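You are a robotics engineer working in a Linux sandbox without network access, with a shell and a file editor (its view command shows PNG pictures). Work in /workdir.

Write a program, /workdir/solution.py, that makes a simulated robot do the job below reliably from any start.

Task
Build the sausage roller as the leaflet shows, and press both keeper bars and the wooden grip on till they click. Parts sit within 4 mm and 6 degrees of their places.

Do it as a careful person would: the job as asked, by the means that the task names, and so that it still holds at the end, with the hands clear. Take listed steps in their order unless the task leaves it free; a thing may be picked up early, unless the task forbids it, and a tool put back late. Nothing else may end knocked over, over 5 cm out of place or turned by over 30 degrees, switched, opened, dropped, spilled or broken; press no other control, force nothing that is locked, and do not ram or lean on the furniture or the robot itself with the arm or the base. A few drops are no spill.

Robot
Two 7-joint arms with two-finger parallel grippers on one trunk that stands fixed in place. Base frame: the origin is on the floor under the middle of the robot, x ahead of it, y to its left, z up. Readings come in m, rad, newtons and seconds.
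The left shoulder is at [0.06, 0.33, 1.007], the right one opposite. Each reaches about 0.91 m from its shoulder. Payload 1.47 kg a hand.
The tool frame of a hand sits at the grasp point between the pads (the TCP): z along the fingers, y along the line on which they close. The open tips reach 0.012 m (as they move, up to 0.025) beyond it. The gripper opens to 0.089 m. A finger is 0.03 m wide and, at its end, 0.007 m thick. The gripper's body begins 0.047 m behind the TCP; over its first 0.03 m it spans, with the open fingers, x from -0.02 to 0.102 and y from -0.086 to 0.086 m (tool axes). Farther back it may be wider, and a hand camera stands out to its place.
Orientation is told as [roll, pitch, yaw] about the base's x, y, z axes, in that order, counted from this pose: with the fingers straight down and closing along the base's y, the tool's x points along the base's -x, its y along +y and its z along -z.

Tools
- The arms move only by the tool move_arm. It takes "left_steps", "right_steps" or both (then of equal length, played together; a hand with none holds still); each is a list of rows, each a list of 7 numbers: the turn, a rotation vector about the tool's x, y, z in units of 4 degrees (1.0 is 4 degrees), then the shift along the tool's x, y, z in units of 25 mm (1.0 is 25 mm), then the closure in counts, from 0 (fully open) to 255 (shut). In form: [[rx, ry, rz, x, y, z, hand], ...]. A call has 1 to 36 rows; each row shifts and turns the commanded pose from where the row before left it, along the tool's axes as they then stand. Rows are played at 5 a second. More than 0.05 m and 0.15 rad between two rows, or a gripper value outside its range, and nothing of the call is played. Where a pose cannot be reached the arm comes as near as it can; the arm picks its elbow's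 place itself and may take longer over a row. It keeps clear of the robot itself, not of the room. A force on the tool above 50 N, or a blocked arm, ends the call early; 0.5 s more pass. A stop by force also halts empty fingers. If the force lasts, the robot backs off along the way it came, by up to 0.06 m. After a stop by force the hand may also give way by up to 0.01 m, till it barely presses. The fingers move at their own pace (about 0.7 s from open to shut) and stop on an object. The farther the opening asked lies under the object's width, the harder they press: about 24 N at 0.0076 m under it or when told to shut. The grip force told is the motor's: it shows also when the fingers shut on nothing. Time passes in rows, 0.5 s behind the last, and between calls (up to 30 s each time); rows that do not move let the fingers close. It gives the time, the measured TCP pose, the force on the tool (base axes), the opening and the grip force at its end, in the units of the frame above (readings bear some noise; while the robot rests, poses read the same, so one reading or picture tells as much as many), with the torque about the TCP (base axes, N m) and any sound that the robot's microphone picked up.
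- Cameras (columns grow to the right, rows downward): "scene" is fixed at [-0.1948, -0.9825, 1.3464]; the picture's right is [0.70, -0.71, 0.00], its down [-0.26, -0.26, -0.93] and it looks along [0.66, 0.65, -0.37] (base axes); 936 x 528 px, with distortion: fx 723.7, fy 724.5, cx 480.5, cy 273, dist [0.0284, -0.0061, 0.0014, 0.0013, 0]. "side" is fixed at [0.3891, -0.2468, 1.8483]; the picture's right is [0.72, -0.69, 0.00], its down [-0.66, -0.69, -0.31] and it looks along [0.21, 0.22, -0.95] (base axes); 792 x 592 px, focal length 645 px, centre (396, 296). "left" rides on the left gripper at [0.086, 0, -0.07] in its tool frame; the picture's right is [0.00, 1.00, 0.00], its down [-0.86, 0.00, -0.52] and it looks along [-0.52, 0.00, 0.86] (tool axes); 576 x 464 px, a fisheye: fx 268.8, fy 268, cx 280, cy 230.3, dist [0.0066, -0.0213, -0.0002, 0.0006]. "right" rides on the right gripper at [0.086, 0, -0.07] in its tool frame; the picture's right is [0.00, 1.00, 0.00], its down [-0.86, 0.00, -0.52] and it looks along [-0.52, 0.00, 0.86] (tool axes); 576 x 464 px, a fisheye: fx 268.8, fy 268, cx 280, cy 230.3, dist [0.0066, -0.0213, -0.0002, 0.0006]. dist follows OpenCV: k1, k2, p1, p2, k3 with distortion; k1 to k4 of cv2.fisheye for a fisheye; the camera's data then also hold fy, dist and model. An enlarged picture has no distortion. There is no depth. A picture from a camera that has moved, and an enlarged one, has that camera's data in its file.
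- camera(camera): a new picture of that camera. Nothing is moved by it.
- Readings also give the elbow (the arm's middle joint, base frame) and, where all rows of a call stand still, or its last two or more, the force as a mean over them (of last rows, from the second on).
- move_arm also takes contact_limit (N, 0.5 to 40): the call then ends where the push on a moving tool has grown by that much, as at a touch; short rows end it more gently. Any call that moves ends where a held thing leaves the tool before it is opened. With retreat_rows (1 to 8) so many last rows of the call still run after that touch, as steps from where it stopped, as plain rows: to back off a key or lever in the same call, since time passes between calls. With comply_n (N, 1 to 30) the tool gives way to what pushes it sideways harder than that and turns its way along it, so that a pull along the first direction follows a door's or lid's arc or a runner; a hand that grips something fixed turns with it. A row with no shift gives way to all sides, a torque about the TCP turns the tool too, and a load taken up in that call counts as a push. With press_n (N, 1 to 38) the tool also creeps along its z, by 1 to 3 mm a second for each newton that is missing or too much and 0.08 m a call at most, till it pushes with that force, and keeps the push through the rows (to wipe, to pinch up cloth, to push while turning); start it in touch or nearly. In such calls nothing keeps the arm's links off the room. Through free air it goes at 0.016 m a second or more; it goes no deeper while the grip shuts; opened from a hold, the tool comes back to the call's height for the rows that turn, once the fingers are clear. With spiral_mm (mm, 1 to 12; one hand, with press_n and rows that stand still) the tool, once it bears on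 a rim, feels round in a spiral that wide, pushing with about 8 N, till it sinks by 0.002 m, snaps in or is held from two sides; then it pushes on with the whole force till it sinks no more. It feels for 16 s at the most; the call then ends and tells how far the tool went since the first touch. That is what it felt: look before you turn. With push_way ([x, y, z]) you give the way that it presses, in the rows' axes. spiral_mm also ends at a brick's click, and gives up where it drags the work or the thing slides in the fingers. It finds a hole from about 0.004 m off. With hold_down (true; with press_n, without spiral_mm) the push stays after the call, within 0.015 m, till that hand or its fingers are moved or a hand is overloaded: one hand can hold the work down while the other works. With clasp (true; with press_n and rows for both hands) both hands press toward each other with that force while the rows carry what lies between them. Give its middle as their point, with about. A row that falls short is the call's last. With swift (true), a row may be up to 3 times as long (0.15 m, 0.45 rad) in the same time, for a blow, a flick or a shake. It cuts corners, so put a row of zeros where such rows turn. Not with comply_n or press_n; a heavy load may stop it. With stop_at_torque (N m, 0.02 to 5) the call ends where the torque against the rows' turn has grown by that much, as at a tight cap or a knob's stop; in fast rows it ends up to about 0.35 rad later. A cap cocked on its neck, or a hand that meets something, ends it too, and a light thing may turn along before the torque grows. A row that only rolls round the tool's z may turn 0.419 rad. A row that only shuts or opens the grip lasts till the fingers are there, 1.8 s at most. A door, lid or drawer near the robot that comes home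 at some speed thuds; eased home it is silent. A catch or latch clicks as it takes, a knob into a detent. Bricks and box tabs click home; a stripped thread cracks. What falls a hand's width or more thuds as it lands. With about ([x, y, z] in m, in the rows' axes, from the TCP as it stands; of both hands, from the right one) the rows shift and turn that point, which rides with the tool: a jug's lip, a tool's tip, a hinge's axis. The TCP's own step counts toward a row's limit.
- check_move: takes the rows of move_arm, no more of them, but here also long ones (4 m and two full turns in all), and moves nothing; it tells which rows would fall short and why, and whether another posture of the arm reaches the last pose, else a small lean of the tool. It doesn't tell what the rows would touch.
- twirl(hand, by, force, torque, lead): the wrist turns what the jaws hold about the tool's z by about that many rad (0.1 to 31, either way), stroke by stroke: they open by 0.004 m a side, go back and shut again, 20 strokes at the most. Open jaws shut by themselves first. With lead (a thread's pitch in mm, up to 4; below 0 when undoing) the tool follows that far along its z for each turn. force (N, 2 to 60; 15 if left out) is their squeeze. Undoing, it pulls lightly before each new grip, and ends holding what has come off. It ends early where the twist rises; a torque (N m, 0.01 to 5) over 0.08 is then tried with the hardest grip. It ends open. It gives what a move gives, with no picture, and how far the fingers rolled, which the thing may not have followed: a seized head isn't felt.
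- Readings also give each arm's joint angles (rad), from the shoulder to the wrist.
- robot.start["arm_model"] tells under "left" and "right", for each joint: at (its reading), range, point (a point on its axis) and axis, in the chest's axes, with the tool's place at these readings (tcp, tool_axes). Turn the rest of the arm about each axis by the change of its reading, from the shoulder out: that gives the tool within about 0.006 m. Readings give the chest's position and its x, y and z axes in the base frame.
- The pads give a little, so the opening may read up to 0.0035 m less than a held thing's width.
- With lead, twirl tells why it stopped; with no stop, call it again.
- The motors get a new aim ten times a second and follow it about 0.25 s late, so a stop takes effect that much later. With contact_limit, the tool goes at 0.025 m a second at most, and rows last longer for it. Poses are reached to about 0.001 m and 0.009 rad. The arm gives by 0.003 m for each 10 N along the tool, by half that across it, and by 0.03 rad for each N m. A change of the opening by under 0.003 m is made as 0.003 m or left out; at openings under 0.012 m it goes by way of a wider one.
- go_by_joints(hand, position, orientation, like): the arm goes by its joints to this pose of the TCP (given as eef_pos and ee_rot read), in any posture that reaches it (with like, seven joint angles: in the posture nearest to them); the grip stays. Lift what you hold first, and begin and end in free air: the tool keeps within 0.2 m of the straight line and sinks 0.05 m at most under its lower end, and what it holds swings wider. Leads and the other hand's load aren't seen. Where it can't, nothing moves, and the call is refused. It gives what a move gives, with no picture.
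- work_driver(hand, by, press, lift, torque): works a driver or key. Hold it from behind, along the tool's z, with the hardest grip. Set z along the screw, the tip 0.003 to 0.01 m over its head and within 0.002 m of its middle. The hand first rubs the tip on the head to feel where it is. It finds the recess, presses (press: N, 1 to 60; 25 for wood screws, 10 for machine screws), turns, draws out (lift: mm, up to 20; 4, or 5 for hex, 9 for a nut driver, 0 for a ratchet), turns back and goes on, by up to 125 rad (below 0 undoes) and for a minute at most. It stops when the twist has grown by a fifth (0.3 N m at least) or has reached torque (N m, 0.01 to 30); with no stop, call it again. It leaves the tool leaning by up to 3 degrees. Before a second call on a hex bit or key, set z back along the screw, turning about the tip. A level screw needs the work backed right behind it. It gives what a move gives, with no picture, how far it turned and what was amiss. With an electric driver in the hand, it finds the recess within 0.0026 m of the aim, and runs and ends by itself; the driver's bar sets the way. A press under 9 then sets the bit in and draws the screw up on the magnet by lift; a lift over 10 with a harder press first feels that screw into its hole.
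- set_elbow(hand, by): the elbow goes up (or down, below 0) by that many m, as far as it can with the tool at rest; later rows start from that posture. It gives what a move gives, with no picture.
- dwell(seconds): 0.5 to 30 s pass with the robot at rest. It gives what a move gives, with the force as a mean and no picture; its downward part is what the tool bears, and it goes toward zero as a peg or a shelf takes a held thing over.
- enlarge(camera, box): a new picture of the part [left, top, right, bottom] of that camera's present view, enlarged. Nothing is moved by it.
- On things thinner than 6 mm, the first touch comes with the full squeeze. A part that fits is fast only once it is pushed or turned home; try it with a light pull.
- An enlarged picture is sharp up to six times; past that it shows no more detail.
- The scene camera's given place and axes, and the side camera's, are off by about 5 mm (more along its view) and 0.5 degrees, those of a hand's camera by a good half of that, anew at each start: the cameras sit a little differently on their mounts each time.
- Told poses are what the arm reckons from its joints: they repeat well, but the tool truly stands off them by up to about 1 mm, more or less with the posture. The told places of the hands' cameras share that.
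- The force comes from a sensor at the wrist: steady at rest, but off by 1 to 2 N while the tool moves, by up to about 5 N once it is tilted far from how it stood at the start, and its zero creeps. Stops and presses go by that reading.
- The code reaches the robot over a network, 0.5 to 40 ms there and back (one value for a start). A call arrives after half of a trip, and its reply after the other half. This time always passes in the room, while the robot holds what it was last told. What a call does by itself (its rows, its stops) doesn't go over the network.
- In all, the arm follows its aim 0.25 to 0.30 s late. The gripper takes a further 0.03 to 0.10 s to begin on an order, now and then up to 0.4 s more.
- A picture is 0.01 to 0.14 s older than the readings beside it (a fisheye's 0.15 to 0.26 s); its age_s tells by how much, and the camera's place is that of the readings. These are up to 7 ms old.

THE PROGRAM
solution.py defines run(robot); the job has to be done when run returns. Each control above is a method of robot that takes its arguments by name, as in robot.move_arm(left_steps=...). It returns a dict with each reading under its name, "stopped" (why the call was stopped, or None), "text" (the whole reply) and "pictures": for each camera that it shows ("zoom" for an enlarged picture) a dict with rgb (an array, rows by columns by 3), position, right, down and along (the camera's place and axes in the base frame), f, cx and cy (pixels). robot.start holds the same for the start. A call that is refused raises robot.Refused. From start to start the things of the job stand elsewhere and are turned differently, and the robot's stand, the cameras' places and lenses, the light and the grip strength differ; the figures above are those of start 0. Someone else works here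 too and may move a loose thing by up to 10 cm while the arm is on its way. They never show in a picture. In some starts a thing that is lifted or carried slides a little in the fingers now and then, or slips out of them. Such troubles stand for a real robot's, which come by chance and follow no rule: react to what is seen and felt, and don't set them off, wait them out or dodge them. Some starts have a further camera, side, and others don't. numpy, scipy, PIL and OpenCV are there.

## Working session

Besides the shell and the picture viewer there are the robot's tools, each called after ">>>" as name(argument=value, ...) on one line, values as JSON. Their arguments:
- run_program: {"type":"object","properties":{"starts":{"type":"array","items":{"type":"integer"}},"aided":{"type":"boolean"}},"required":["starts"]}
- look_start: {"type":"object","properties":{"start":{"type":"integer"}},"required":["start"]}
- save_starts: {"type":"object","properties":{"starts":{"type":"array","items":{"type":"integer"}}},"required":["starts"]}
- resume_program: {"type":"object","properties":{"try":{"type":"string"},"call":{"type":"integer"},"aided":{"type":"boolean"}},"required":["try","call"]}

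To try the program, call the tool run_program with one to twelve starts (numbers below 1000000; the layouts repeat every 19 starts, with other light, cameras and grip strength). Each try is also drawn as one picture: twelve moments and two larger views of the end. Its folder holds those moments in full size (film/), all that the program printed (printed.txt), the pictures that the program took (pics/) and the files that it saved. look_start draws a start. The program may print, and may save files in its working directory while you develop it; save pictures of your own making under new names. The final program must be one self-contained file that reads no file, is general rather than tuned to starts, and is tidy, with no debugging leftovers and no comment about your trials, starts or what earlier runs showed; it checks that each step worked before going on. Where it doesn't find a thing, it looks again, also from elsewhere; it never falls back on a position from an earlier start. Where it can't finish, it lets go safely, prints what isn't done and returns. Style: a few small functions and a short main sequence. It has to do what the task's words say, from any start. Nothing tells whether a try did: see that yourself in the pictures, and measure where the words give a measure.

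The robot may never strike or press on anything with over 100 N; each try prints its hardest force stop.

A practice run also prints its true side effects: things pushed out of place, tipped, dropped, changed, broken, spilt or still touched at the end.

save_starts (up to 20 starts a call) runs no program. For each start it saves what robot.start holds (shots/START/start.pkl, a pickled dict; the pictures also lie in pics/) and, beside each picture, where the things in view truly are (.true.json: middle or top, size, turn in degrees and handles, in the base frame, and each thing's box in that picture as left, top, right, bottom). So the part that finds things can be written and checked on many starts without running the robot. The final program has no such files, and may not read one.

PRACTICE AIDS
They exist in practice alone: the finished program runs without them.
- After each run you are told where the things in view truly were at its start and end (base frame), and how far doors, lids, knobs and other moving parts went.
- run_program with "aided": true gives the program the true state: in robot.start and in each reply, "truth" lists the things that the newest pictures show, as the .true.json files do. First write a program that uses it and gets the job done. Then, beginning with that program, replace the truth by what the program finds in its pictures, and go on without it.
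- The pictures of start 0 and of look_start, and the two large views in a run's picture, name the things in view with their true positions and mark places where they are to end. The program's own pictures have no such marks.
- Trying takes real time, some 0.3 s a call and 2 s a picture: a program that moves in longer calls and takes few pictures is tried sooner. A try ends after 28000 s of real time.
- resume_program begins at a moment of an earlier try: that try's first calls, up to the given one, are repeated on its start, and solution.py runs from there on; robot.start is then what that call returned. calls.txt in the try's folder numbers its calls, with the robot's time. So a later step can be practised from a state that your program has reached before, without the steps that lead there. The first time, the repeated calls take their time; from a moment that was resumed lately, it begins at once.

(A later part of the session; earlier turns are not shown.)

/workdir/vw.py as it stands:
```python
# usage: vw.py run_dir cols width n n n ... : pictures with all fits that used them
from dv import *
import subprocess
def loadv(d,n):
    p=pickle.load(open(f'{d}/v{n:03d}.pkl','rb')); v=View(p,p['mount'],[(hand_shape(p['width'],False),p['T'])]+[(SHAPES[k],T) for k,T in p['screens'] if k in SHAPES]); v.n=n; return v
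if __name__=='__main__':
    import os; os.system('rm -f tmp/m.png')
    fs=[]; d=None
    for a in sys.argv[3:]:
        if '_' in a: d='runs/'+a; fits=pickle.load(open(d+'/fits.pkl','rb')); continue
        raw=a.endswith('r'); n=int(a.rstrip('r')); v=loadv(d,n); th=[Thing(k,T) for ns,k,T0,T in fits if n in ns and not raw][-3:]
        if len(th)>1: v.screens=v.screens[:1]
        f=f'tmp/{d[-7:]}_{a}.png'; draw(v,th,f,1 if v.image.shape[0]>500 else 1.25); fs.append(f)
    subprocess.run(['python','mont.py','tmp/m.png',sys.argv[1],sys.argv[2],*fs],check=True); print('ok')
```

```bash
cd /workdir && cat src/c_arm.py src/d_plan.py
```

```text
# The arms

DOWN = np.diag([-1.0, 1.0, -1.0])
CAMERA = pose([86, 0, -70], np.array([[0, 1, 0], [-0.8559, 0, -0.5171], [-0.5171, 0, 0.8559]]).T)
LONGEST = 643
READY = np.radians([0, 0, 0, 130, 0, 30, 0]).tolist()


class Trouble(Exception):
    """A step did not work."""


class NewPlan(Trouble):
    """A closer look has shown that a step has to be planned again."""


def pointing(roll, pitch, yaw):
    """The tool's axes for an orientation as the robot tells it."""
    return Rotation.from_euler("xyz", [roll, pitch, yaw], degrees=True).as_matrix() @ DOWN


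def angles_of(T):
    return Rotation.from_matrix(T[:3, :3] @ DOWN).as_euler("xyz", degrees=True)


def camera_over(spot, height, yaw, pitch=25):
    """The tool pose that puts the hand's camera at this height over a spot of the table."""
    axes = pointing(0, pitch, yaw)
    return pose([*spot, TABLE + height] - axes @ CAMERA[:3, 3], axes)


class Arm:
    def __init__(self, robot, side):
        self.robot, self.side = robot, side
        model = robot.start["arm_model"][side]
        self.shoulder = 1000 * (np.array(robot.start["chest position"]) + model["point"][0])
        self.outward, self.twist_sign = np.sign(self.shoulder[1]), np.sign(model["axis"][6][2])
        self.home = camera_over([620, 350 * self.outward], 340, 180)
        self.closure, self.mount, self.calibrated, self.clicked = 0, np.eye(4), False, False
        self.kind = self.grasp = self.held = self.origin = None
        self.note(robot.start)
        self.aim = self.T

    def note(self, reply):
        def read(name):
            return np.array(reply[f"{self.side}_{name}"])
        self.T = pose(1000 * read("eef_pos"), pointing(*np.degrees(read("ee_rot"))))
        self.width, self.force = 1000 * read("grip_width"), read("force")
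        self.joints = np.degrees(read("joint angles"))

    def stretch(self, T):
        """How far from the shoulder the wrist has to stand for this tool pose."""
        way = self.shoulder - T[..., :3, 3] + 247 * T[..., :3, 2]
        along = (way * T[..., :3, 2]).sum(-1)
        return np.hypot(along, np.sqrt((way ** 2).sum(-1) - along ** 2) - 76)

    def drawn_in(self, T):
        while self.stretch(T) > LONGEST + 4:
            T = pose(0.002 * (self.shoulder - T[:3, 3]) * [1, 1, 0]) @ T
        return T

    def twist_for(self, T):
        """The last joint's angle for this tool pose; 0 has the camera on the far side."""
        return wrap(bearing(T[..., :3, 0].T) - bearing((T[..., :3, 3] - self.shoulder).T))

    def effort(self, T):
        """How awkward these tool poses are; infinite where the arm does not reach."""
        stretch, twist_angle, fingers = self.stretch(T), self.twist_for(T), T[..., :3, 2]
        out = (T[..., :3, 3] - self.shoulder)[..., :2]
        outward = (fingers[..., :2] * out).sum(-1) / norm(out, axis=-1)
        ok = (stretch < LONGEST) & (abs(twist_angle) < 150) & (fingers[..., 2] < -0.5) & (outward > -0.3)
        cost = np.maximum(stretch - 620, 0) / 20 + (twist_angle / 110) ** 2 + 6 * abs(T[..., 2, 1])
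        return np.where(ok, cost + 5 * np.maximum(-T[..., 2, 0], 0), np.inf)

    def play(self, poses, rest=0, **options):
        """Run through the poses, then rest for some rows. Gives the reason if the arm stopped early."""
        poses = [self.aim, *poses]
        steps = [untwist(inv(a) @ b) for a, b in zip(poses, poses[1:])] + rest * [np.zeros(6)]
        rows = [[*(step[3:] / 4).tolist(), *(step[:3] / 25).tolist(), self.closure] for step in steps]
        for first in range(0, len(rows), 36):
            reply = self.robot.move_arm(**{f"{self.side}_steps": rows[first:first + 36]}, **options)
            self.note(reply)
            self.clicked |= any(word in str(reply.get("heard")) for word in ("snap", "click"))
            if reply["stopped"]:
                break
        self.aim = self.T if reply["stopped"] else poses[-1] @ twist(untwist(inv(poses[-1]) @ self.T) / 2)
        return reply["stopped"]

    def move(self, *targets, step=35, **options):
        """Go through the targets in straight lines, drawn in where the arm is too short."""
        poses, here, twist_angle = [], self.aim, self.twist_sign * self.joints[6]
        for target in targets:
            a, b = angles_of(here), angles_of(target)
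            swing = bearing(target[:3, 3] - self.shoulder) - bearing(here[:3, 3] - self.shoulder)
            about = self.twist_for(target) - twist_angle + swing
            change = np.r_[b[:2] - a[:2], about + wrap(b[2] - a[2] - about)]
            way = target[:3, 3] - here[:3, 3]
            count = int(max(norm(way) / step, abs(change).sum() / 7.5)) + 1
            for k in np.arange(1, count + 1) / count:
                T = pose(here[:3, 3] + k * way, pointing(*(a + k * change)))
                poses.append(self.drawn_in(T) if k < 1 else T)
            here, twist_angle = target, self.twist_for(target)
        return self.play(poses, **options)

    def go(self, *targets, **options):
        """A move that has to arrive."""
        stopped = self.move(*targets, **options)
        if not stopped and norm((self.T - targets[-1])[:3, 3]) > 3:
            self.play([], rest=2)
            self.aim = self.T
            stopped = self.move(targets[-1], step=10, rest=3, contact_limit=8)
        if stopped or norm((self.T - targets[-1])[:3, 3]) > 5:
            raise Trouble(f"the {self.side} arm did not arrive ({stopped})")

    def settle(self, target, points, within=0.7):
        """Go to a pose and trim it till these points of the held thing stand plumb with their places."""
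        for attempt in range(6):
            self.go(target, step=10, rest=2, contact_limit=8)
            if norm((carry(self.T, points) - carry(target, points))[:, :2], axis=1).max() < within + 0.1 * attempt:
                break

    def travel(self, target, height, **options):
        """Go to a pose by way of at least this height over the table."""
        level = max(TABLE + height, min(self.aim[2, 3], target[2, 3]))
        corners = [self.drawn_in(raised(T, level - T[2, 3])) for T in (self.aim, target) if T[2, 3] < level - 1]
        self.go(*corners, target, **options)

    def park(self):
        """Go home with open fingers, and unwind the shoulder there."""
        def away():
            return norm(untwist(inv(self.home) @ self.T)) > 5
        if away():
            self.go(self.drawn_in(raised(self.aim, max(TABLE + 150 - self.aim[2, 3], 0))))
            self.open_to(89.9)
            with suppress(Trouble):
                self.go(self.home, rest=3)
        if away() or abs(self.joints[2]) > 40:
            self.note(self.robot.go_by_joints(hand=self.side, position=(self.home[:3, 3] / 1000).tolist(),
                                              orientation=np.radians(angles_of(self.home)).tolist(), like=READY))
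            self.aim = self.T
            self.go(self.home, rest=3)

    def open_to(self, width):
        self.closure = float(np.clip((89.9 - width) / 0.352, 0, 255))

    def holds(self):
        return self.width > 89.9 - 0.352 * self.closure + 1.5

    def grip(self, width):
        self.open_to(width)
        return self.play([], rest=2)

    def look(self, screens=(), around=None, size=None):
        """A picture of the hand's camera: whole, or enlarged to size mm round a point."""
        if around is None:
            picture = self.robot.camera(camera=self.side)["pictures"][self.side]
        else:
            lens = View(self.robot.start["pictures"][self.side])
            lens.T = self.T @ CAMERA @ self.mount
            half = lens.data["f"] * np.arctan(size / 2 / norm(around - lens.T[:3, 3]))
            limit = np.array(lens.image.shape[1::-1])
            middle = np.clip(lens.pixels(around), half, limit - half)
            box = np.clip([middle - half, middle + half], 0, limit).ravel().tolist()
            picture = self.robot.enlarge(camera=self.side, box=box)["pictures"]["zoom"]
        own = hand_shape(self.width, camera=False), self.T
        return View(picture, self.mount, [own, *((thing.shape, thing.T) for thing in screens)])


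# Choosing grasps

@cache
def hand_points(width):
    """Points that fill the gripper and its camera."""
    points = []
    for centre, half, _ in hand_shape(width).solids:
        gap = 4 if half.min() < 8 else 9
        points += product(*(np.linspace(c - h, c + h, int(2 * h / gap) + 2) for c, h in zip(centre, half)))
    return np.array(points)


def clearance(T, width, things):
    """How near the hand, so placed and opened, comes to the table or one of the things."""
    points = carry(T, hand_points(width))
    low = points[points[:, 2] < TABLE + 110]
    distances = [thing.distance(points if thing.kind == "hand" else low)
                 for thing in things if norm((thing.T - T)[:3, 3]) < 330]
    return min([points[:, 2].min() - TABLE, *distances])


# The holds on each thing: a cost, the side from which the hand comes, the width between the pads, and where
# along the thing, how deep and at what lean the pads may take it; the first of each is liked best.
# The depth is that of the pads' foremost corner past the thing's middle.
HOLDS = {
    "rail": [(0, pose(), 4, (0, *both(15, 30, 45, 60, 75)), (10, 6), (20, 10, 0, 30, 40)),
             *((0, spun(roll * X), 40, (0, *both(20, 40, 55, 70, 85)), (0.8,), (0, 10, 20)) for roll in both(90))],
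    "bar": [(0, spun(roll * X), 14, (0, *both(20, 40, 60, 80)), (3.5, 1), (25, 15, 35, 0)) for roll in (0, 90, 180)],
    "roller": [(0, pose(), 22, (0, *both(20, 40)), (7, 5, 3, 1.5), (0, 10, 20, 30)),
               (20, pose(), 22, (0,), (0, -1.5, -3), (0,))],
    "grip": [(0, pose(), 24, (-17, -22), (9, 6, 3), (0, 15, 30)),
             (0, spun(90 * Y), 28.5, (0,), (-9,), (0, 10, 20, 30)),
             (5, spun(90 * Z), 66, (0, *both(6)), (7,), (0, 15))],
    "frame": [(0, pose([130, 0, 16], turn(yaw * Z)), 9.8, (0,), (8,), (0, 15, 30)) for yaw in (0, 45, 90, 135)],
}


def shows_end(grasp):
    """Whether the camera sees the far end of a bar held so; nothing else tells where along it the fingers are."""
    _, down, along = carry(inv(grasp @ CAMERA), ends("bar")).T
    return (down > -along).all()


@cache
def grasps(kind, roll=0):
    """The ways to hold a thing: a cost, the tool's pose in the thing's axes and the width between the pads.

    A rail that leans, rolled by so much, may also be taken from straight above by its upper and lower edges.
    """
    ways, (width, height) = [], abs(turn(roll * X)[1:, 1:]) @ [4, 40]
    leaning = [(3, spun(-roll * X), width, (0, *both(25, 50, 75)), (height / 2 - 1.2, height / 2 - 2.5), (0, 10))]
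    for base, side, width, alongs, depths, leans in HOLDS[kind] + leaning * (5 < abs(abs(roll) - 90) < 40):
        for along, depth, lean, end in product(alongs, depths, leans, (0, 180)):
            T = pose([0, 0, 16 * np.sin(np.radians(lean)) - depth], pointing(0, lean, 180)) @ pose(-tip_of(width) * Z)
            cost = abs((along - alongs[0]) / 22) ** 1.6 + (depths[0] - depth) ** 2 / 5 + abs(lean - leans[0]) / 15
            T = side @ pose(along * X) @ spun(end * Z) @ T
            ways.append((base + cost + 3 * (kind == "bar" and not shows_end(T)), T, width))
    return sorted(ways, key=lambda way: way[0])


@cache
def likenesses(kind):
    """The turns of a thing that make no difference."""
    rolls = range(0, 360, 5) if kind in ("roller", "grip") else [0]
    yaws = [0] if kind in ("grip", "frame") else [0, 180]
    return np.array([spun(yaw * Z) @ spun(roll * X) for yaw, roll in product(yaws, rolls)])


def stance(poses, efforts, width, things, gaps, limit):
    """The cheapest of these tool poses at a part that has room: its cost, the pose and the opening."""
    best = limit, None, None
    for index in np.argsort(efforts)[:12]:
        T = poses[index]
        if efforts[index] >= best[0]:
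            break
        if (shut := clearance(T, width, things)) > 1:
            for gap in gaps:
                room = min(gap, shut, clearance(T, width + 2 * gap, things))
                cost = efforts[index] + max(4 - room, 0) ** 2 / 2
                if room > 1 and cost < best[0] and clearance(T @ pose(-15 * Z), width + 2 * gap, things) > 1:
                    best = cost, T, width + 2 * gap
                if room == min(gap, shut):
                    break
    return best


Transfer = namedtuple("Transfer", "cost arm goal take opening give release width waiting")


def plan_transfer(arms, part, goal, things, holding=(), waiting=(), limit=20, ways=None):
    """The cheapest way to bring a part to a goal in one grasp, clear of a hand that holds it or waits for it."""
    best, roll = None, round(bearing(part.T[2, [2, 1]])) if part.kind == "rail" else 0
    for (cost, grasp, width), arm in product(ways or grasps(part.kind, roll), arms):
        if cost >= limit:
            break
        takes, gives = (T @ likenesses(part.kind) @ grasp for T in (part.T, goal))
        taking, giving = arm.effort(takes), arm.effort(gives)
        take = stance(takes, taking, width, [*things, *holding], (8, 5, 2.5), limit - cost - giving.min())
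        if take[1] is not None:
            give = stance(gives, giving, width, [*things, *waiting], (4, 2.5), limit - cost - take[0])
            if give[1] is not None:
                best = Transfer(cost + take[0] + give[0], arm, goal, *take[1:], *give[1:], width, waiting)
                limit = best.cost - 0.3
    return best


def meetings(part, taker, goal):
    """Poses in the air at which a hand may take a part over: lengthwise to it, or with the goal's top toward it."""
    top_up = UPRIGHT if part.kind == "grip" else turn(-90 * taker.outward * round(goal[2, 1]) * X)
    for x, share, axes in product((640, 580), (1, 0), (turn(90 * Z), turn(-45 * taker.outward * X))):
        yield pose([x, share * np.clip(part.T[1, 3], -200, 200), TABLE + 110], axes @ top_up)


def plan_hand_over(giver, taker, part, goal, things):
    """The giver's transfer in a cheap pair of transfers by way of a meeting."""
    best, limit = None, 35
    for meeting in meetings(part, taker, goal):
        alone = limit > 10 and plan_transfer([giver], part, meeting, things)
        for way in grasps(part.kind) if alone else ():
            second = plan_transfer([taker], Thing(part.kind, meeting), goal, things, ways=[way],
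                                   limit=min(limit - alone.cost, 20))
            if second:
                waiting = [Thing("hand", second.take, shape=hand_shape(second.width + 20, margin=6))]
                if first := plan_transfer([giver], part, meeting, things, waiting=waiting, limit=limit - second.cost):
                    best, limit = first, first.cost + second.cost - 1
    return best


def plan_route(arms, part, goal, things):
    """The first transfer on a part's way: straight to the goal, or to where the other hand takes it over."""
    plan = plan_transfer(arms, part, goal, things)
    for giver, taker in (arms, arms[::-1]):
        if not plan and plan_transfer([giver], part, part.T, things):
            plan = plan_hand_over(giver, taker, part, goal, things)
    return plan
```

```bash
cd /workdir && export OMP_NUM_THREADS=1; python t42.py 024; cat t42.py; cat t43.py; cat sm.py; cat devtail.py
```

```text
rail 8 first try 8
   
roller 20 first try 20
   
bar 14 first try 6
    024_48#336[5, 6, 9, 8, 4, 6] 024_48#473[6, 6, 5, 4, 5, 7] 024_48#578[5, 4, 4, 5, 5, 4] 024_48#732[6, 7, 5, 7, 6, 5] 024_48#901[5, 8, 0] 024_58#328[6, 8, 6, 6, 5, 5] 024_58#424[11, 9, -1] 024_58#620[8, 0]
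grip 4 first try 4
   
# attempts per insert
import glob,re,sys
R={}
for d in sorted(sum((glob.glob('runs/%s*'%a) for a in sys.argv[1:]),[])):
    cur=None; al=False
    for l in open(d+'/log.txt'):
        if l.startswith('ALIGN'):
            k=l.split()[1]; al=True
            if cur is None: cur=[]; R.setdefault(k,[]).append((d[5:].replace('start',''),l.split()[2],cur))
        elif al and 'short' in l[:12]: cur.append(round(float(l.split()[1]))); al=False
        elif l.startswith(('LET_GO','TROUBLE','INSTALL')): cur=None; al=False
for k,r in R.items():
    print(k,len(r),'first try',sum(len(c)==1 for _,_,c in r)); print('   ',*['%s%s%s'%x for x in r if len(x[2])>1])
# bias of (held part - frame) along the hand's x at first align, against truth
from vw import *
import re
K={'rail':'side rail','roller':'steel','bar':'keeper','grip':'wooden'}
for kind in sys.argv[1].split(','):
  A=[]
  for d in sorted(sum((glob.glob('runs/%s*'%a) for a in sys.argv[2:]),[])):
    fits=pickle.load(open(d+'/fits.pkl','rb')); last=0; grp=[]
    for a,b in zip(fits,fits[1:]):
        if a[0]==b[0] and b[1]=='frame' and a[1]==kind:
            p=pickle.load(open('%s/v%03d.pkl'%(d,a[0][0]),'rb'))
            if not p['truth'] or p['width']>{'rail':5,'bar':15,'roller':23,'grip':30}[kind]: continue
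            if abs(a[3][2,3]-(b[3]@dict(SEATS)[kind])[2,3])<6: continue
            ts=[t for t in p['truth'] if K[kind] in t['name']]; fs=[t for t in p['truth'] if 'frame' in t['name']]
            if not ts or not fs: continue
            c=min((np.array(t['centre'])*1000 for t in ts),key=lambda c:norm(c-a[3][:3,3])); f=np.array(fs[0]['centre'])*1000-25.5*b[3][:3,0]-27*Z
            Hh=heading(p['T']); ep,ef=(a[3][:3,3]-c)@Hh,(b[3][:3,3]-f)@Hh
            H=inv(p['T'])@a[3]
            if a[0][0]-last>25: grp=[]; A.append((d[5:].replace('start',''),a[0][0],grp,angles_of(p['T'])[1],H[0,3]))
            last=a[0][0]; grp.append(np.r_[ep,ef])
  print(kind)
  for d,n,g,lean,al in A:
    m=np.mean(g,0)
    if len(sys.argv[1].split(','))==1: print('  ',d,n,len(g),'lean %.0f x %.0f'%(lean,al),'part',m[:3].round(1),'frame',m[3:].round(1),'rel',(m[:3]-m[3:]).round(1))
  M=np.array([np.mean(g,0) for _,_,g,_,_ in A]); print('  mean',M.mean(0),'rel',(M[:,:3]-M[:,3:]).mean(0),'sd',(M[:,:3]-M[:,3:]).std(0))
# sm.py RUN_startK [from_call] [to_call]: summary of troubles, surveys, picks with truth
import sys,re,pickle,os
d='runs/'+sys.argv[1]; a=int(sys.argv[2]) if len(sys.argv)>2 else 0; b=int(sys.argv[3]) if len(sys.argv)>3 else 1e9; n=0; out=[]; prev=None
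K={'rail':'side rail','roller':'steel','bar':'keeper','grip':'wooden'}
def tr(n,kind,p):
    for m in range(n,n+6):
        f=f'{d}/v{m:03d}.pkl'
        if os.path.exists(f):
            t=[t for t in pickle.load(open(f,'rb'))['truth'] or [] if K.get(kind,'frame') in t['name']]
            if t:
                t=min(t,key=lambda t:sum((1000*c-q)**2 for c,q in zip(t['centre'],p))); return 'T(%d,%d,%d|y%d t%d)'%(*[round(1000*c) for c in t['centre']],t['yaw'],t['tilt'])
    return ''
trouble=True
for l in open(d+'/log.txt'):
    m=re.search(r'#(\d+)',l)
    if m: n=int(m[1])
    if not a<=n<=b: continue
    l=re.sub(r'(\d)\.\d(?=[,|)])',r'\1',l.rstrip()).replace('-0,','0,')
    if l.startswith('TROUBLE'): print('#%d'%n,l[8:110]); trouble=True
    elif l.startswith('LOOSE'):
        w=l.split('] '); parts=w[1].split() if len(w)>1 else []
        odd=[p for p in parts if p.endswith('P') or float(p[-4:])<0.6]; print('  #%d LOOSE'%n,w[0].count(',')+(len(w[0])>8),len(parts),*odd)
    elif l.startswith('PICK') and trouble:
        m=re.match(r'PICK (\w+)\(([^|]*)',l); print('  ',l[:60],tr(n,m[1],[float(x) for x in m[2].split(',')]))
    elif l.startswith(('HAND_OVER','SET_DOWN','SLIDE','SHIFT','DRAG','PRESS_HOME','PRETEND')): print('  ',l[:50])
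    elif l.startswith('ALIGN'): trouble=False
    elif l.startswith('Traceback'): print('EXC')


# ---- development only
import pickle, time, traceback, os
np.set_printoptions(suppress=True, linewidth=200, precision=2)
_log = None; _n = [0]; _bench = [None]
def note(*a):
    global _log
    if _log is None: _log = open('log.txt', 'w')
    print(*a, file=_log, flush=True)
def _p(T): return '(%.1f,%.1f,%.1f|%.1f,%.1f,%.1f)' % (*T[:3, 3], *Rotation.from_matrix(T[:3, :3]).as_euler('xyz', degrees=True))
def _t(T): return '(%.1f,%.1f,%.1f|%.1f,%.1f,%.1f)' % (*T[:3, 3], *angles_of(T))
class _Robot:
    def __init__(s, r): s.r, s.start, s.Refused, s.last = r, r.start, r.Refused, r.start
    def __getattr__(s, name):
        def call(**kw):
            _n[0] += 1
            if _n[0] > 1300: raise RuntimeError('too many calls')
            rep = s.last = getattr(s.r, name)(**kw)
            if name not in ('camera', 'enlarge', 'check_move'):
                side = 'left' if 'left_steps' in kw or kw.get('hand') == 'left' else 'right'
                T = pose(1000 * np.array(rep[side + '_eef_pos']), pointing(*np.degrees(rep[side + '_ee_rot'])))
                extra = {k: v for k, v in rep.items() if not k.startswith(('left', 'right', 'chest', 'stopped')) and k not in ('t', 'text', 'pictures', 'truth', 'stopped')}
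                lines = [l for l in rep['text'].split('\n') if l.strip() and not l.startswith(('left', 'right', 'chest', 't:', 'stopped'))]
                note('  #%d t%.0f %s n%d %s w%.1f F%s' % (_n[0], rep['t'], side[0], len(kw.get(side + '_steps', [])), _t(T), 1000 * rep[side + '_grip_width'], np.round(rep[side + '_force'], 1)), 'q' + ','.join('%d' % q for q in np.degrees(rep[side + '_joint angles'])),
                     ' '.join(k[:5] + str(v) for k, v in kw.items() if 'steps' not in k), (rep['stopped'] or '').replace("the force on the tool changed by as much as was asked; the commanded pose now lies on the row's line, as far along as the tool got", 'TOUCH'), extra or '', ' | '.join(lines)[:300])
            return rep
        return call
View.n = 0
_look = Arm.look
def _look2(self, screens=(), around=None, size=None):
    v = _look(self, screens, around, size); v.n = _n[0]
    pickle.dump(dict(v.data, T=self.T, width=self.width, mount=self.mount, screens=[(t.kind, t.T) for t in screens], truth=self.robot.last.get('truth')), open('v%03d.pkl' % _n[0], 'wb'))
    return v
Arm.look = _look2
_fit = fit; _quiet = [0]; _fits = []
def fit(views, kind, T, *a, **k):
    r = _fit(views, kind, T, *a, **k)
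    if not _quiet[0]:
        note('    fit', [v.n for v in views], kind, _p(r.T), 'moved', untwist(inv(T) @ r.T), '%.2f' % r.score)
        _fits.append(([v.n for v in views], kind, T, r.T)); pickle.dump(_fits, open('fits.pkl', 'wb'))
    return r
_refit = refit
def refit(views, kind, T, *a, **k):
    _quiet[0] += 1; r = _refit(views, kind, T, *a, **k); _quiet[0] -= 1
    if not _quiet[0]:
        note('    refit', [v.n for v in views], kind, _p(r.T), 'moved', untwist(inv(T) @ r.T), '%.2f' % r.score)
        _fits.append(([v.n for v in views], kind, T, r.T)); pickle.dump(_fits, open('fits.pkl', 'wb'))
    return r
_detect = detect
def detect(bench, view, *a, **k):
    _quiet[0] += 1; r = _detect(bench, view, *a, **k); _quiet[0] -= 1
    note('    detect', view.n, *a, ' '.join('(%.0f,%.0f,%.0f|%.0f)%.2f' % (*t.T[:3, 3], bearing(t.T[:3, 0]), t.score) for t in r[:7]))
    return r
_locate = locate
def locate(views, part, things):
    _quiet[0] += 1; r = _locate(views, part, things); _quiet[0] -= 1
    note('    locate', [v.n for v in views], part.kind, _p(r.T), 'from', _p(part.T), '%.2f' % r.score, 'P' * (r.doubt == PERCHED))
    _fits.append(([v.n for v in views], part.kind, part.T, r.T)); pickle.dump(_fits, open('fits.pkl', 'wb'))
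    return r
_evidence = evidence
def evidence(views, part):
    r = _evidence(views, part)
    if not _quiet[0]: note('    evidence %.2f' % r)
    return r
_astray = astray
def astray(*a):
    r = _astray(*a); note('    astray %.1f %.1f' % r); return r
_ease = ease
def ease(*a, **k):
    r = _ease(*a, **k); note('    short %.1f' % r); return r
_init = Trouble.__init__
def _tr(self, *a): note('TROUBLE', *a); _init(self, *a)
Trouble.__init__ = _tr
def _wrap(name):
    f = globals()[name]
    def g(*a, **k):
        note(name.upper(), *[x for x in a if isinstance(x, (str, int, float))], *[x.kind + _p(x.T) for x in a if isinstance(x, Thing)], '#%d' % _n[0])
        if a and isinstance(a[0], Bench):
            b = a[0]
            pickle.dump(dict(frame=b.frame and b.frame.T, trays=[(t.kind, t.T) for t in b.trays], loose=[(t.kind, t.T, t.doubt, t.score) for t in b.loose], filled=b.filled, mounts=[m.mount for m in b.arms], arms=[(m.kind, m.held, m.origin, m.closure) for m in b.arms], truth=b.arms[0].robot.last.get('truth')), open('state%03d.pkl' % _n[0], 'wb'))
        r = f(*a, **k)
        if name == 'survey': note('LOOSE', b.filled, *['%s%s%.2f%s' % (x.kind, _p(x.T), x.score, 'P' * (x.doubt == PERCHED)) for x in b.loose])
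        return r
    globals()[name] = g
for _name in ('install', 'pick', 'align', 'let_go', 'calibrate', 'scan', 'set_down', 'hand_over', 'slide', 'drag', 'review_rollers', 'shift', 'is_seated', 'press_home', 'withdraw', 'survey'):
    _wrap(_name)
_run = run
def run(robot):
    t = time.process_time()
    try: _run(_Robot(robot))
    except Exception as e:
        note(traceback.format_exc()); print('EXC', repr(e))
    print('calls', _n[0], 'cpu %.0f' % (time.process_time() - t))
```

```bash
cd /workdir && export OMP_NUM_THREADS=1; python t43.py bar 024; python t43.py bar 021 022 020 | tail -40; python sm.py 024_start48; python sm.py 024_start58
```

```text
bar
   024_48 337 14 lean 35 x 24 part [ 3.7 -0.7 -2.8] frame [-2.3 -0.3  0.6] rel [ 6.  -0.4 -3.4]
   024_48 474 12 lean 35 x 32 part [ 5.5 -1.  -4.3] frame [-2.3 -0.2  0.2] rel [ 7.8 -0.7 -4.5]
   024_48 579 14 lean 35 x 31 part [ 5.4 -0.8 -4.1] frame [-2.2 -0.2  0.3] rel [ 7.6 -0.6 -4.4]
   024_48 733 13 lean 35 x 15 part [ 4.  -0.6 -3.3] frame [-2.4 -0.4  0.4] rel [ 6.5 -0.2 -3.7]
   024_48 902 6 lean 25 x -2 part [-0.3 -0.8 -2. ] frame [-2.1 -0.4  0.5] rel [ 1.8 -0.4 -2.4]
   024_48 960 2 lean 25 x -39 part [-1.2 -1.  -3.3] frame [-1.1 -0.7  0.4] rel [-0.  -0.3 -3.7]
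   024_49 299 2 lean 25 x -2 part [-0.9 -0.  -0.4] frame [-0.9 -0.1  0.4] rel [ 0.   0.1 -0.8]
   024_49 332 2 lean 25 x -4 part [-1.   0.1 -2.1] frame [-1.1 -0.4  0.3] rel [ 0.1  0.5 -2.4]
   024_53 287 2 lean 25 x -2 part [-0.  -0.1 -1.5] frame [ 0.  -0.1  0.1] rel [-0.1  0.  -1.5]
   024_53 319 3 lean 25 x 0 part [ 0.3 -0.8  1. ] frame [0.5 0.1 0.3] rel [-0.3 -0.8  0.7]
   024_58 329 12 lean 25 x -22 part [-0.4 -0.8 -3.9] frame [-0.1 -1.1  0.6] rel [-0.2  0.3 -4.5]
   024_58 425 7 lean 25 x -0 part [ 1.3 -0.1  1.7] frame [0.3 0.2 0.4] rel [ 0.9 -0.3  1.4]
   024_58 527 4 lean 25 x -38 part [ 0.6 -0.1  1.7] frame [0.2 0.4 0.4] rel [ 0.3 -0.4  1.3]
   024_58 621 8 lean 25 x -38 part [ 0.8  0.2 -1.3] frame [0.2 0.6 0.3] rel [ 0.6 -0.4 -1.6]
  mean [ 1.27 -0.46 -1.74 -0.96 -0.2   0.36] rel [ 2.22 -0.27 -2.1 ] sd [3.08 0.38 2.02]
  #42 LOOSE 0 10
   SLIDE frame(710,-59,740|0,0,172) #48
   PICK frame(710,-59,740|0,0,172) #48 T(685,-57,767|y172 t0)
  #82 LOOSE 0 10 roller(724,-354,754|0,0,92)0.58
   PICK rail(686,366,763|0,0,2) #88 T(688,367,764|y3 t0)
   HAND_OVER #95
   PICK rail(639,200,850|0,0,-90) #101 T(641,199,851|y-90 t1)
   HAND_OVER #314
#417 a bar does not go into its seat
   SET_DOWN #419
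  #459 LOOSE 7 3 bar(711,-330,767|-86,7,2)0.86P
   PICK bar(692,230,751|0,0,2) #462 T(694,231,751|y-87 t0)
#540 a bar does not go into its seat
   SET_DOWN #542
  #566 LOOSE 7 3
   PICK bar(686,230,751|0,0,3) #568 T(688,231,751|y-87 t0)
#655 a bar does not go into its seat
   SET_DOWN #657
  #692 LOOSE 7 3 bar(671,219,771|-72,3,4)0.95P bar(679,229,755|-2,1,3)0.95P
   PICK bar(671,219,771|-72,3,4) #692 T(681,230,756|y-87 t2)
#693 a bar cannot be grasped
   SHIFT bar(706,224,775|-156,0,2) #696
   PICK bar(706,224,775|-156,0,2) #696 T(681,230,756|y-87 t2)
#697 a bar is not where it was seen
  #720 LOOSE 7 3 bar(679,229,756|-2,2,3)0.94P
   PICK bar(679,229,756|-2,2,3) #722 T(681,230,756|y-87 t2)
#808 a bar does not go into its seat
   SET_DOWN #810
  #851 LOOSE 7 3 bar(711,-289,769|0,9,4)0.84P bar(720,-330,746|3,0,2)0.83P
   PICK bar(711,-289,769|0,9,4) #853 T(709,-285,751|y-87 t0)
#854 a bar cannot be grasped
   SHIFT bar(718,-285,756|-88,0,2) #857
   PICK bar(718,-285,756|-88,0,2) #857 T(709,-285,751|y-87 t0)
#862 a bar cannot be grasped
   SHIFT bar(720,-330,746|3,0,2) #865
   SLIDE bar(720,-330,746|3,0,2) #865
   DRAG bar(720,-330,746|3,0,2) #865
  #888 LOOSE 7 3 bar(702,-289,765|85,9,4)0.83P
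   PICK bar(702,-331,751|0,0,2) #891 T(702,-330,751|y93 t0)
   PRESS_HOME bar(763,-69,791|0,0,-96) #940
#946 a bar cannot be grasped
   PICK bar(706,-285,751|-2,0,2) #949 T(706,-285,751|y-87 t0)
   PRESS_HOME bar(600,-49,791|0,0,-96) #976
   PRESS_HOME grip(551,-42,777|152,-89,20) #1004
  #39 LOOSE 0 10
   PICK rail(677,403,763|0,0,0) #45 T(677,405,764|y1 t0)
   SHIFT roller(882,-392,750|0,0,77) #223
   SLIDE roller(882,-392,750|0,0,77) #223
  #255 LOOSE 6 4 roller(803,-444,749|-7,0,77)0.86P
   HAND_OVER #305
#386 a bar does not go into its seat
   SET_DOWN #388
  #412 LOOSE 7 3
   PICK bar(679,268,751|0,0,0) #414 T(679,269,751|y-89 t0)
   PRESS_HOME bar(707,17,791|0,0,93) #475
   SHIFT bar(666,-366,751|-90,0,176) #480
   SET_DOWN #489
   HAND_OVER #502
   PRESS_HOME bar(544,7,791|0,0,93) #552
   SHIFT bar(544,7,791|-180,0,93) #558
   HAND_OVER #565
   SET_DOWN #584
   HAND_OVER #597
   PRESS_HOME bar(543,8,792|0,0,93) #671
   HAND_OVER #682
   PRESS_HOME grip(755,19,777|95,-90,-92) #712Traceback (most recent call last):
  File "/workdir/t43.py", line 8, in <module>
    fits=pickle.load(open(d+'/fits.pkl','rb')); last=0; grp=[]
                     ~~~~^^^^^^^^^^^^^^^^^^^^
FileNotFoundError: [Errno 2] No such file or directory: 'runs/022_start2/fits.pkl'
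```

```bash
cd /workdir && cat src/a_geo.py | sed -n 1,330p
```

```text
"""Builds the sausage roller. Lengths are in mm, angles in degrees, poses are 4 x 4 matrices."""
from collections import namedtuple
from contextlib import suppress
from functools import cache
from itertools import product
from operator import attrgetter

import cv2
import numpy as np
from numpy.linalg import inv, norm
from scipy.spatial.transform import Rotation

X, Y, Z = np.eye(3)
SIGNS = (-1, 1)
TABLE = 740


# Geometry

def turn(vector):
    return Rotation.from_rotvec(vector, degrees=True).as_matrix()


def pose(at=(0, 0, 0), axes=np.eye(3)):
    T = np.eye(4)
    T[:3, :3], T[:3, 3] = axes, at
    return T


def twist(step):
    """The pose of six numbers: a shift and a rotation vector."""
    return pose(step[:3], turn(step[3:]))


def untwist(T):
    return np.r_[T[:3, 3], Rotation.from_matrix(T[:3, :3]).as_rotvec(degrees=True)]


def spun(vector):
    return pose(axes=turn(vector))


def raised(T, height):
    return pose(height * Z) @ T


def carry(T, points):
    return np.asarray(points, float) @ T[:3, :3].T + T[:3, 3]


def wrap(angle):
    return (angle + 180) % 360 - 180


def bearing(vector):
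    return np.degrees(np.arctan2(vector[1], vector[0]))


def heading(T):
    """Level axes that head the way of this pose."""
    return turn(bearing(T[:, 0]) * Z)


def spots(xs, ys):
    return list(product(xs, ys))


def both(*values):
    return [k * value for value in values for k in SIGNS]


class Shape:
    """A rigid thing: its edges, and the boxes and cylinders that it fills. If it is matt, only its outline shows."""

    def __init__(self, matt=False):
        self.edges, self.cones, self.solids, self.matt = [], [], [], matt

    def line(self, a, b, count):
        a, b = np.array(a, float), np.array(b, float)
        along = np.linspace(0, 1, 2 * count + 1)[1::2, None]
        self.edges.append(np.c_[a + along * (b - a), np.tile((b - a) / norm(b - a), (count, 1))])

    def ring(self, centre, axis, radius, count):
        u, v = np.roll(axis, 1), np.roll(axis, 2)
        angle = np.linspace(0, 2 * np.pi, count, endpoint=False)[:, None]
        self.edges.append(np.c_[centre + radius * (np.cos(angle) * u + np.sin(angle) * v),
                                np.cos(angle) * v - np.sin(angle) * u])

    def solid(self, low, high, axis=None):
        low, high = np.array(low, float), np.array(high, float)
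        self.solids.append(((low + high) / 2, abs(high - low) / 2, axis))

    def lathe(self, origin, axis, profile, count):
        """A turned body; the profile lists places along the axis with their radii."""
        for (s0, r0), (s1, r1) in zip(profile, profile[1:]):
            for k in np.linspace(0, 1, 2 * count + 1)[1::2]:
                self.cones.append([*(origin + (s0 + k * (s1 - s0)) * axis), *axis, r0 + k * (r1 - r0),
                                   (r1 - r0) / (s1 - s0)])
            across = min(r0, r1) * (1 - abs(axis))
            self.solid(origin + s0 * axis - across, origin + s1 * axis + across, axis)

    def outline(self, eye):
        """The edge points that face the eye, silhouettes of round parts included, and their directions."""
        rows = list(self.edges)
        if self.cones:
            centre, axis, radius, slope = np.split(np.array(self.cones), [3, 6, 7], axis=1)
            height = ((eye - centre) * axis).sum(1, keepdims=True)
            out = eye - centre - height * axis
            far = norm(out, axis=1, keepdims=True) + 1e-9
            cos = (radius + slope * height) / far
            for side in (-1, 1):
                ray = (cos * out + side * np.sqrt(np.maximum(1 - cos ** 2, 0)) * np.cross(axis, out)) / far
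                rows.append(np.c_[centre + radius * ray, axis + slope * ray][abs(cos[:, 0]) < 1])
        rows = np.vstack(rows)
        rows = rows[~self.hides(eye, rows[:, :3] + 0.3 * self.matt * (rows[:, :3] - eye), -0.15)]
        return rows[:, :3], rows[:, 3:]

    def hides(self, eye, points, margin):
        """Which of the points lie behind one of the solids."""
        hidden = np.zeros(len(points), bool)
        ray = eye - points + 1e-9
        for centre, half, axis in self.solids:
            start, half = points - centre, half + margin
            ends = np.sort([(-half - start) / ray, (half - start) / ray], axis=0)
            enter, leave = ends[0].max(1), ends[1].min(1)
            if axis is not None:
                flat = 1 - abs(axis)
                a, b, c = ray ** 2 @ flat, start * ray @ flat, start ** 2 @ flat - (half * flat).max() ** 2
                root = np.sqrt(np.maximum(b * b - a * c, 0))
                enter, leave = np.maximum(enter, (-b - root) / a), np.minimum(leave, (-b + root) / a)
            hidden |= np.maximum(enter, 0) < np.minimum(leave, 1)
        return hidden

    def distance(self, points, nearest):
        """How near the nearest of the points comes to the solids, or the given distance if none is nearer."""
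        for centre, half, axis in self.solids:
            near = points[(abs(points - centre) < half + nearest).all(1)] - centre
            out = abs(near) - half
            if axis is not None:
                flat = 1 - abs(axis)
                out = np.c_[out @ abs(axis), norm(near * flat, axis=1) - (half * flat).max()]
            nearest = (norm(np.maximum(out, 0), axis=1) + np.minimum(out.max(1), 0)).min(initial=nearest)
        return nearest


# The things of the kit. A part's x runs along its length; the frame's x points to its tab.

def frame_shape():
    s = Shape()
    for i in SIGNS:
        s.solid([i * 69, -128, 0], [i * 95, 128, 4])
        s.solid([-69, i * 100, 0], [69, i * 128, 4])
        for z in (0, 4):
            s.line([i * 69, -100, z], [i * 69, 100, z], 24)
            s.line([-69, i * 100, z], [69, i * 100, z], 20)
            s.line([-95, i * 128, z], [95, i * 128, z], 20)
            s.line([95, i * 16, z], [146, i * 16, z], 12)
            s.line([146, 0, z], [146, i * 16, z], 5)
            for j in SIGNS:
                s.line([i * 95, j * 20, z], [i * 95, j * 128, z], 12)
    for x, j in product((-82, 82), SIGNS):
        s.solid([x - 6.4, j * 110, 4], [x + 6.4, j * 126, 44])
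        s.lathe(np.array([x, j * 118, 0]), Z, [(44, 3), (53, 3)], 4)
        s.ring([x, j * 118, 54], Z, 2, 8)
        for y in (110, 126):
            s.line([x - 6.4, j * y, 44], [x + 6.4, j * y, 44], 5)
        for k in SIGNS:
            s.solid([x + k * 2.35, j * 100, 4], [x + k * 6.4, j * 110, 42])
            s.line([x + k * 6.4, j * 100, 44], [x + k * 6.4, j * 126, 44], 10)
            s.line([x + k * 3.8, j * 100, 44], [x + k * 3.8, j * 110, 44], 4)
            for y in (100, 126):
                s.line([x + k * 6.4, j * y, 4], [x + k * 6.4, j * y, 44], 8)
    s.solid([95, -16, 0], [146, 16, 4])
    s.lathe(130 * X, Z, [(4, 4.9), (27, 4.9)], 6)
    s.ring([130, 0, 28], Z, 3.9, 12)
    return s


def rail_shape():
    s = Shape()
    s.solid([-109.5, -2, -20], [109.5, 2, 8])
    ends = [-109.5, *(40 * notch + k * 6.5 for notch in range(-2, 3) for k in SIGNS), 109.5]
    for a, b in zip(ends[::2], ends[1::2]):
        s.solid([a, -2, 8], [b, 2, 20])
        for k, x in zip(SIGNS, (a, b)):
            s.line([a, 2 * k, 20], [b, 2 * k, 20], 6)
            s.line([x, -1.5, 20], [x, 1.5, 20], 4)
    for notch, k in product(range(-80, 81, 40), SIGNS):
        s.line([notch - 3.5, 2 * k, 8], [notch + 3.5, 2 * k, 8], 2)
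        s.line([notch + 3.5 * k, -1.5, 17], [notch + 3.5 * k, 1.5, 17], 2)
        for j in SIGNS:
            s.line([notch + 3.5 * k, 2 * j, 8], [notch + 3.5 * k, 2 * j, 17], 2)
    for k in SIGNS:
        s.line([-109.5, 2 * k, -20], [109.5, 2 * k, -20], 12)
        for j in SIGNS:
            s.line([109.5 * j, 2 * k, -20], [109.5 * j, 2 * k, 20], 6)
    return s


def bar_shape():
    s = Shape(matt=True)
    s.solid([-125.6, -7, -7], [125.6, 7, 7])
    for k, side in product(SIGNS, both(7)):
        s.line([-125, 7 * k, side], [125, 7 * k, side], 25)
        s.line([125.6 * k, -6, side], [125.6 * k, 6, side], 8)
        s.line([125.6 * k, side, -6], [125.6 * k, side, 6], 8)
    return s


def holes_shape():
    """The sides of the two holes in a bar's top."""
    s = Shape()
    for x, y in spots(both(118), both(3.6)):
        s.line([x - 1.5, y, 7], [x + 1.5, y, 7], 8)
    return s


def roller_shape():
    s = Shape()
    s.lathe(0 * X, X, [(-72, 11), (72, 11)], 12)
    for k in SIGNS:
        s.lathe(0 * X, k * X, [(73, 5.5), (78, 5.5)], 5)
        s.lathe(0 * X, k * X, [(79, 3), (90, 3)], 8)
        for along, radius, count in ((73, 10, 24), (78.8, 4.7, 12), (91, 2.2, 8)):
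            s.ring(k * along * X, X, radius, count)
    return s


def grip_shape():
    s = Shape()
    s.lathe(0 * X, X, [(-33, 12), (-21, 12), (-9, 12), (2, 12.9), (13, 14.1), (20, 14.3), (29, 13.2), (33, 5.7)], 5)
    s.ring(-33 * X, X, 12, 32)
    s.ring(29 * X, X, 13.2, 24)
    return s


def tray_shape(half_width, blocks=()):
    s = Shape()
    s.solid([-140, -half_width, 0], [140, half_width, 4])
    for x, y in blocks:
        s.solid([x - 2, y - 6, 4], [x + 2, y + 6, 12])
    for k in SIGNS:
        s.solid([140 * k, -half_width, 0], [137 * k, half_width, 14])
        s.solid([-140, half_width * k, 0], [140, (half_width - 3) * k, 14])
        for inset, z in ((0, 0), (0, 14), (3, 14)):
            x, y = 140 - inset, half_width - inset
            s.line([x * k, -y, z], [x * k, y, z], 20)
            s.line([-x, y * k, z], [x, y * k, z], 20)
    return s


def box_shape(*half):
    s = Shape()
    s.solid(np.negative(half), half)
    return s


def tip_of(width):
    """How far the finger tips reach past the TCP at this opening."""
    return 24.5 - 12.5 * (max(width - 30, 0) / 59) ** 1.5


def hand_shape(width, camera=True, margin=0):
    """The gripper at this opening, in the tool's axes."""
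    s, tip = Shape(), tip_of(width)
    for k in SIGNS:
        for half, thick, back, front in ((16, 7, 42, 0), (9, 13, 60, 10), (18, 36, 75, 40)):
            s.solid([-half, k * width / 2, tip - back], [half, k * (width / 2 + thick), tip - front])
    s.solid([-30, -50, -150], [30, 50, -44])
    s.solid([-60, -25, -125], [-30, 25, -80])
    if camera:
        s.solid([30, -18, -105], [108, 18, -65])
    s.solids = [(centre, half + margin, axis) for centre, half, axis in s.solids]
    return s


SHAPES = {"frame": frame_shape(), "rail": rail_shape(), "bar": bar_shape(), "roller": roller_shape(),
          "grip": grip_shape(), "holes": holes_shape(), "rail tray": tray_shape(130),
          "roller tray": tray_shape(115, spots(range(-117, 118, 26), both(56)))}
HALF_LENGTH = {"frame": 146, "rail": 109.5, "bar": 126, "roller": 91, "grip": 33}
# How far a part's body reaches from its middle: along, and at the least and most across.
BODY = {"rail": (105, 2, 20), "bar": (108, 7, 10), "roller": (68, 11, 11), "grip": (25, 12, 14)}
UPRIGHT = turn(-90 * Y)
SEATS = [
    *(("rail", pose([82 * k, 0, 24], turn(90 * Z))) for k in SIGNS),
    *(("roller", pose([0, y, 35])) for y in range(-80, 81, 40)),
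    *(("bar", pose([82 * k, 0, 51], turn(90 * Z))) for k in SIGNS),
    ("grip", pose([130, 0, 37], UPRIGHT)),
]


def ends(kind):
    return np.outer(SIGNS, X) * HALF_LENGTH[kind]


class Thing:
    """A thing at a pose, with how far it may be off and how well pictures bore that out."""

    def __init__(self, kind, T, doubt=None, score=1.0, shape=None):
        self.kind, self.T, self.doubt, self.score, self.shape = kind, T, doubt, score, shape or SHAPES[kind]

    def ends(self):
        return carry(self.T, ends(self.kind))

    def core(self):
        return carry(self.T, np.outer(np.linspace(-1, 1, 61), BODY[self.kind][0] * X))

    def distance(self, points, at_most=10):
        return self.shape.distance(carry(inv(self.T), points), at_most)


def overlaps(part, things, gap=-2.5):
    margin = max(BODY[part.kind][1] + gap, 1)
    return any(thing.distance(part.core(), margin) < margin for thing in things)


def clashes(part, things, gap=-2.5):
    """Whether a part cannot be where it seems to be; the grip may, for it goes over a peg."""
    return part.kind != "grip" and overlaps(part, things, gap)


def sunk(part):
    """How deep a part seems to reach into the table."""
    return TABLE + BODY[part.kind][1] - part.core()[:, 2].min()
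```

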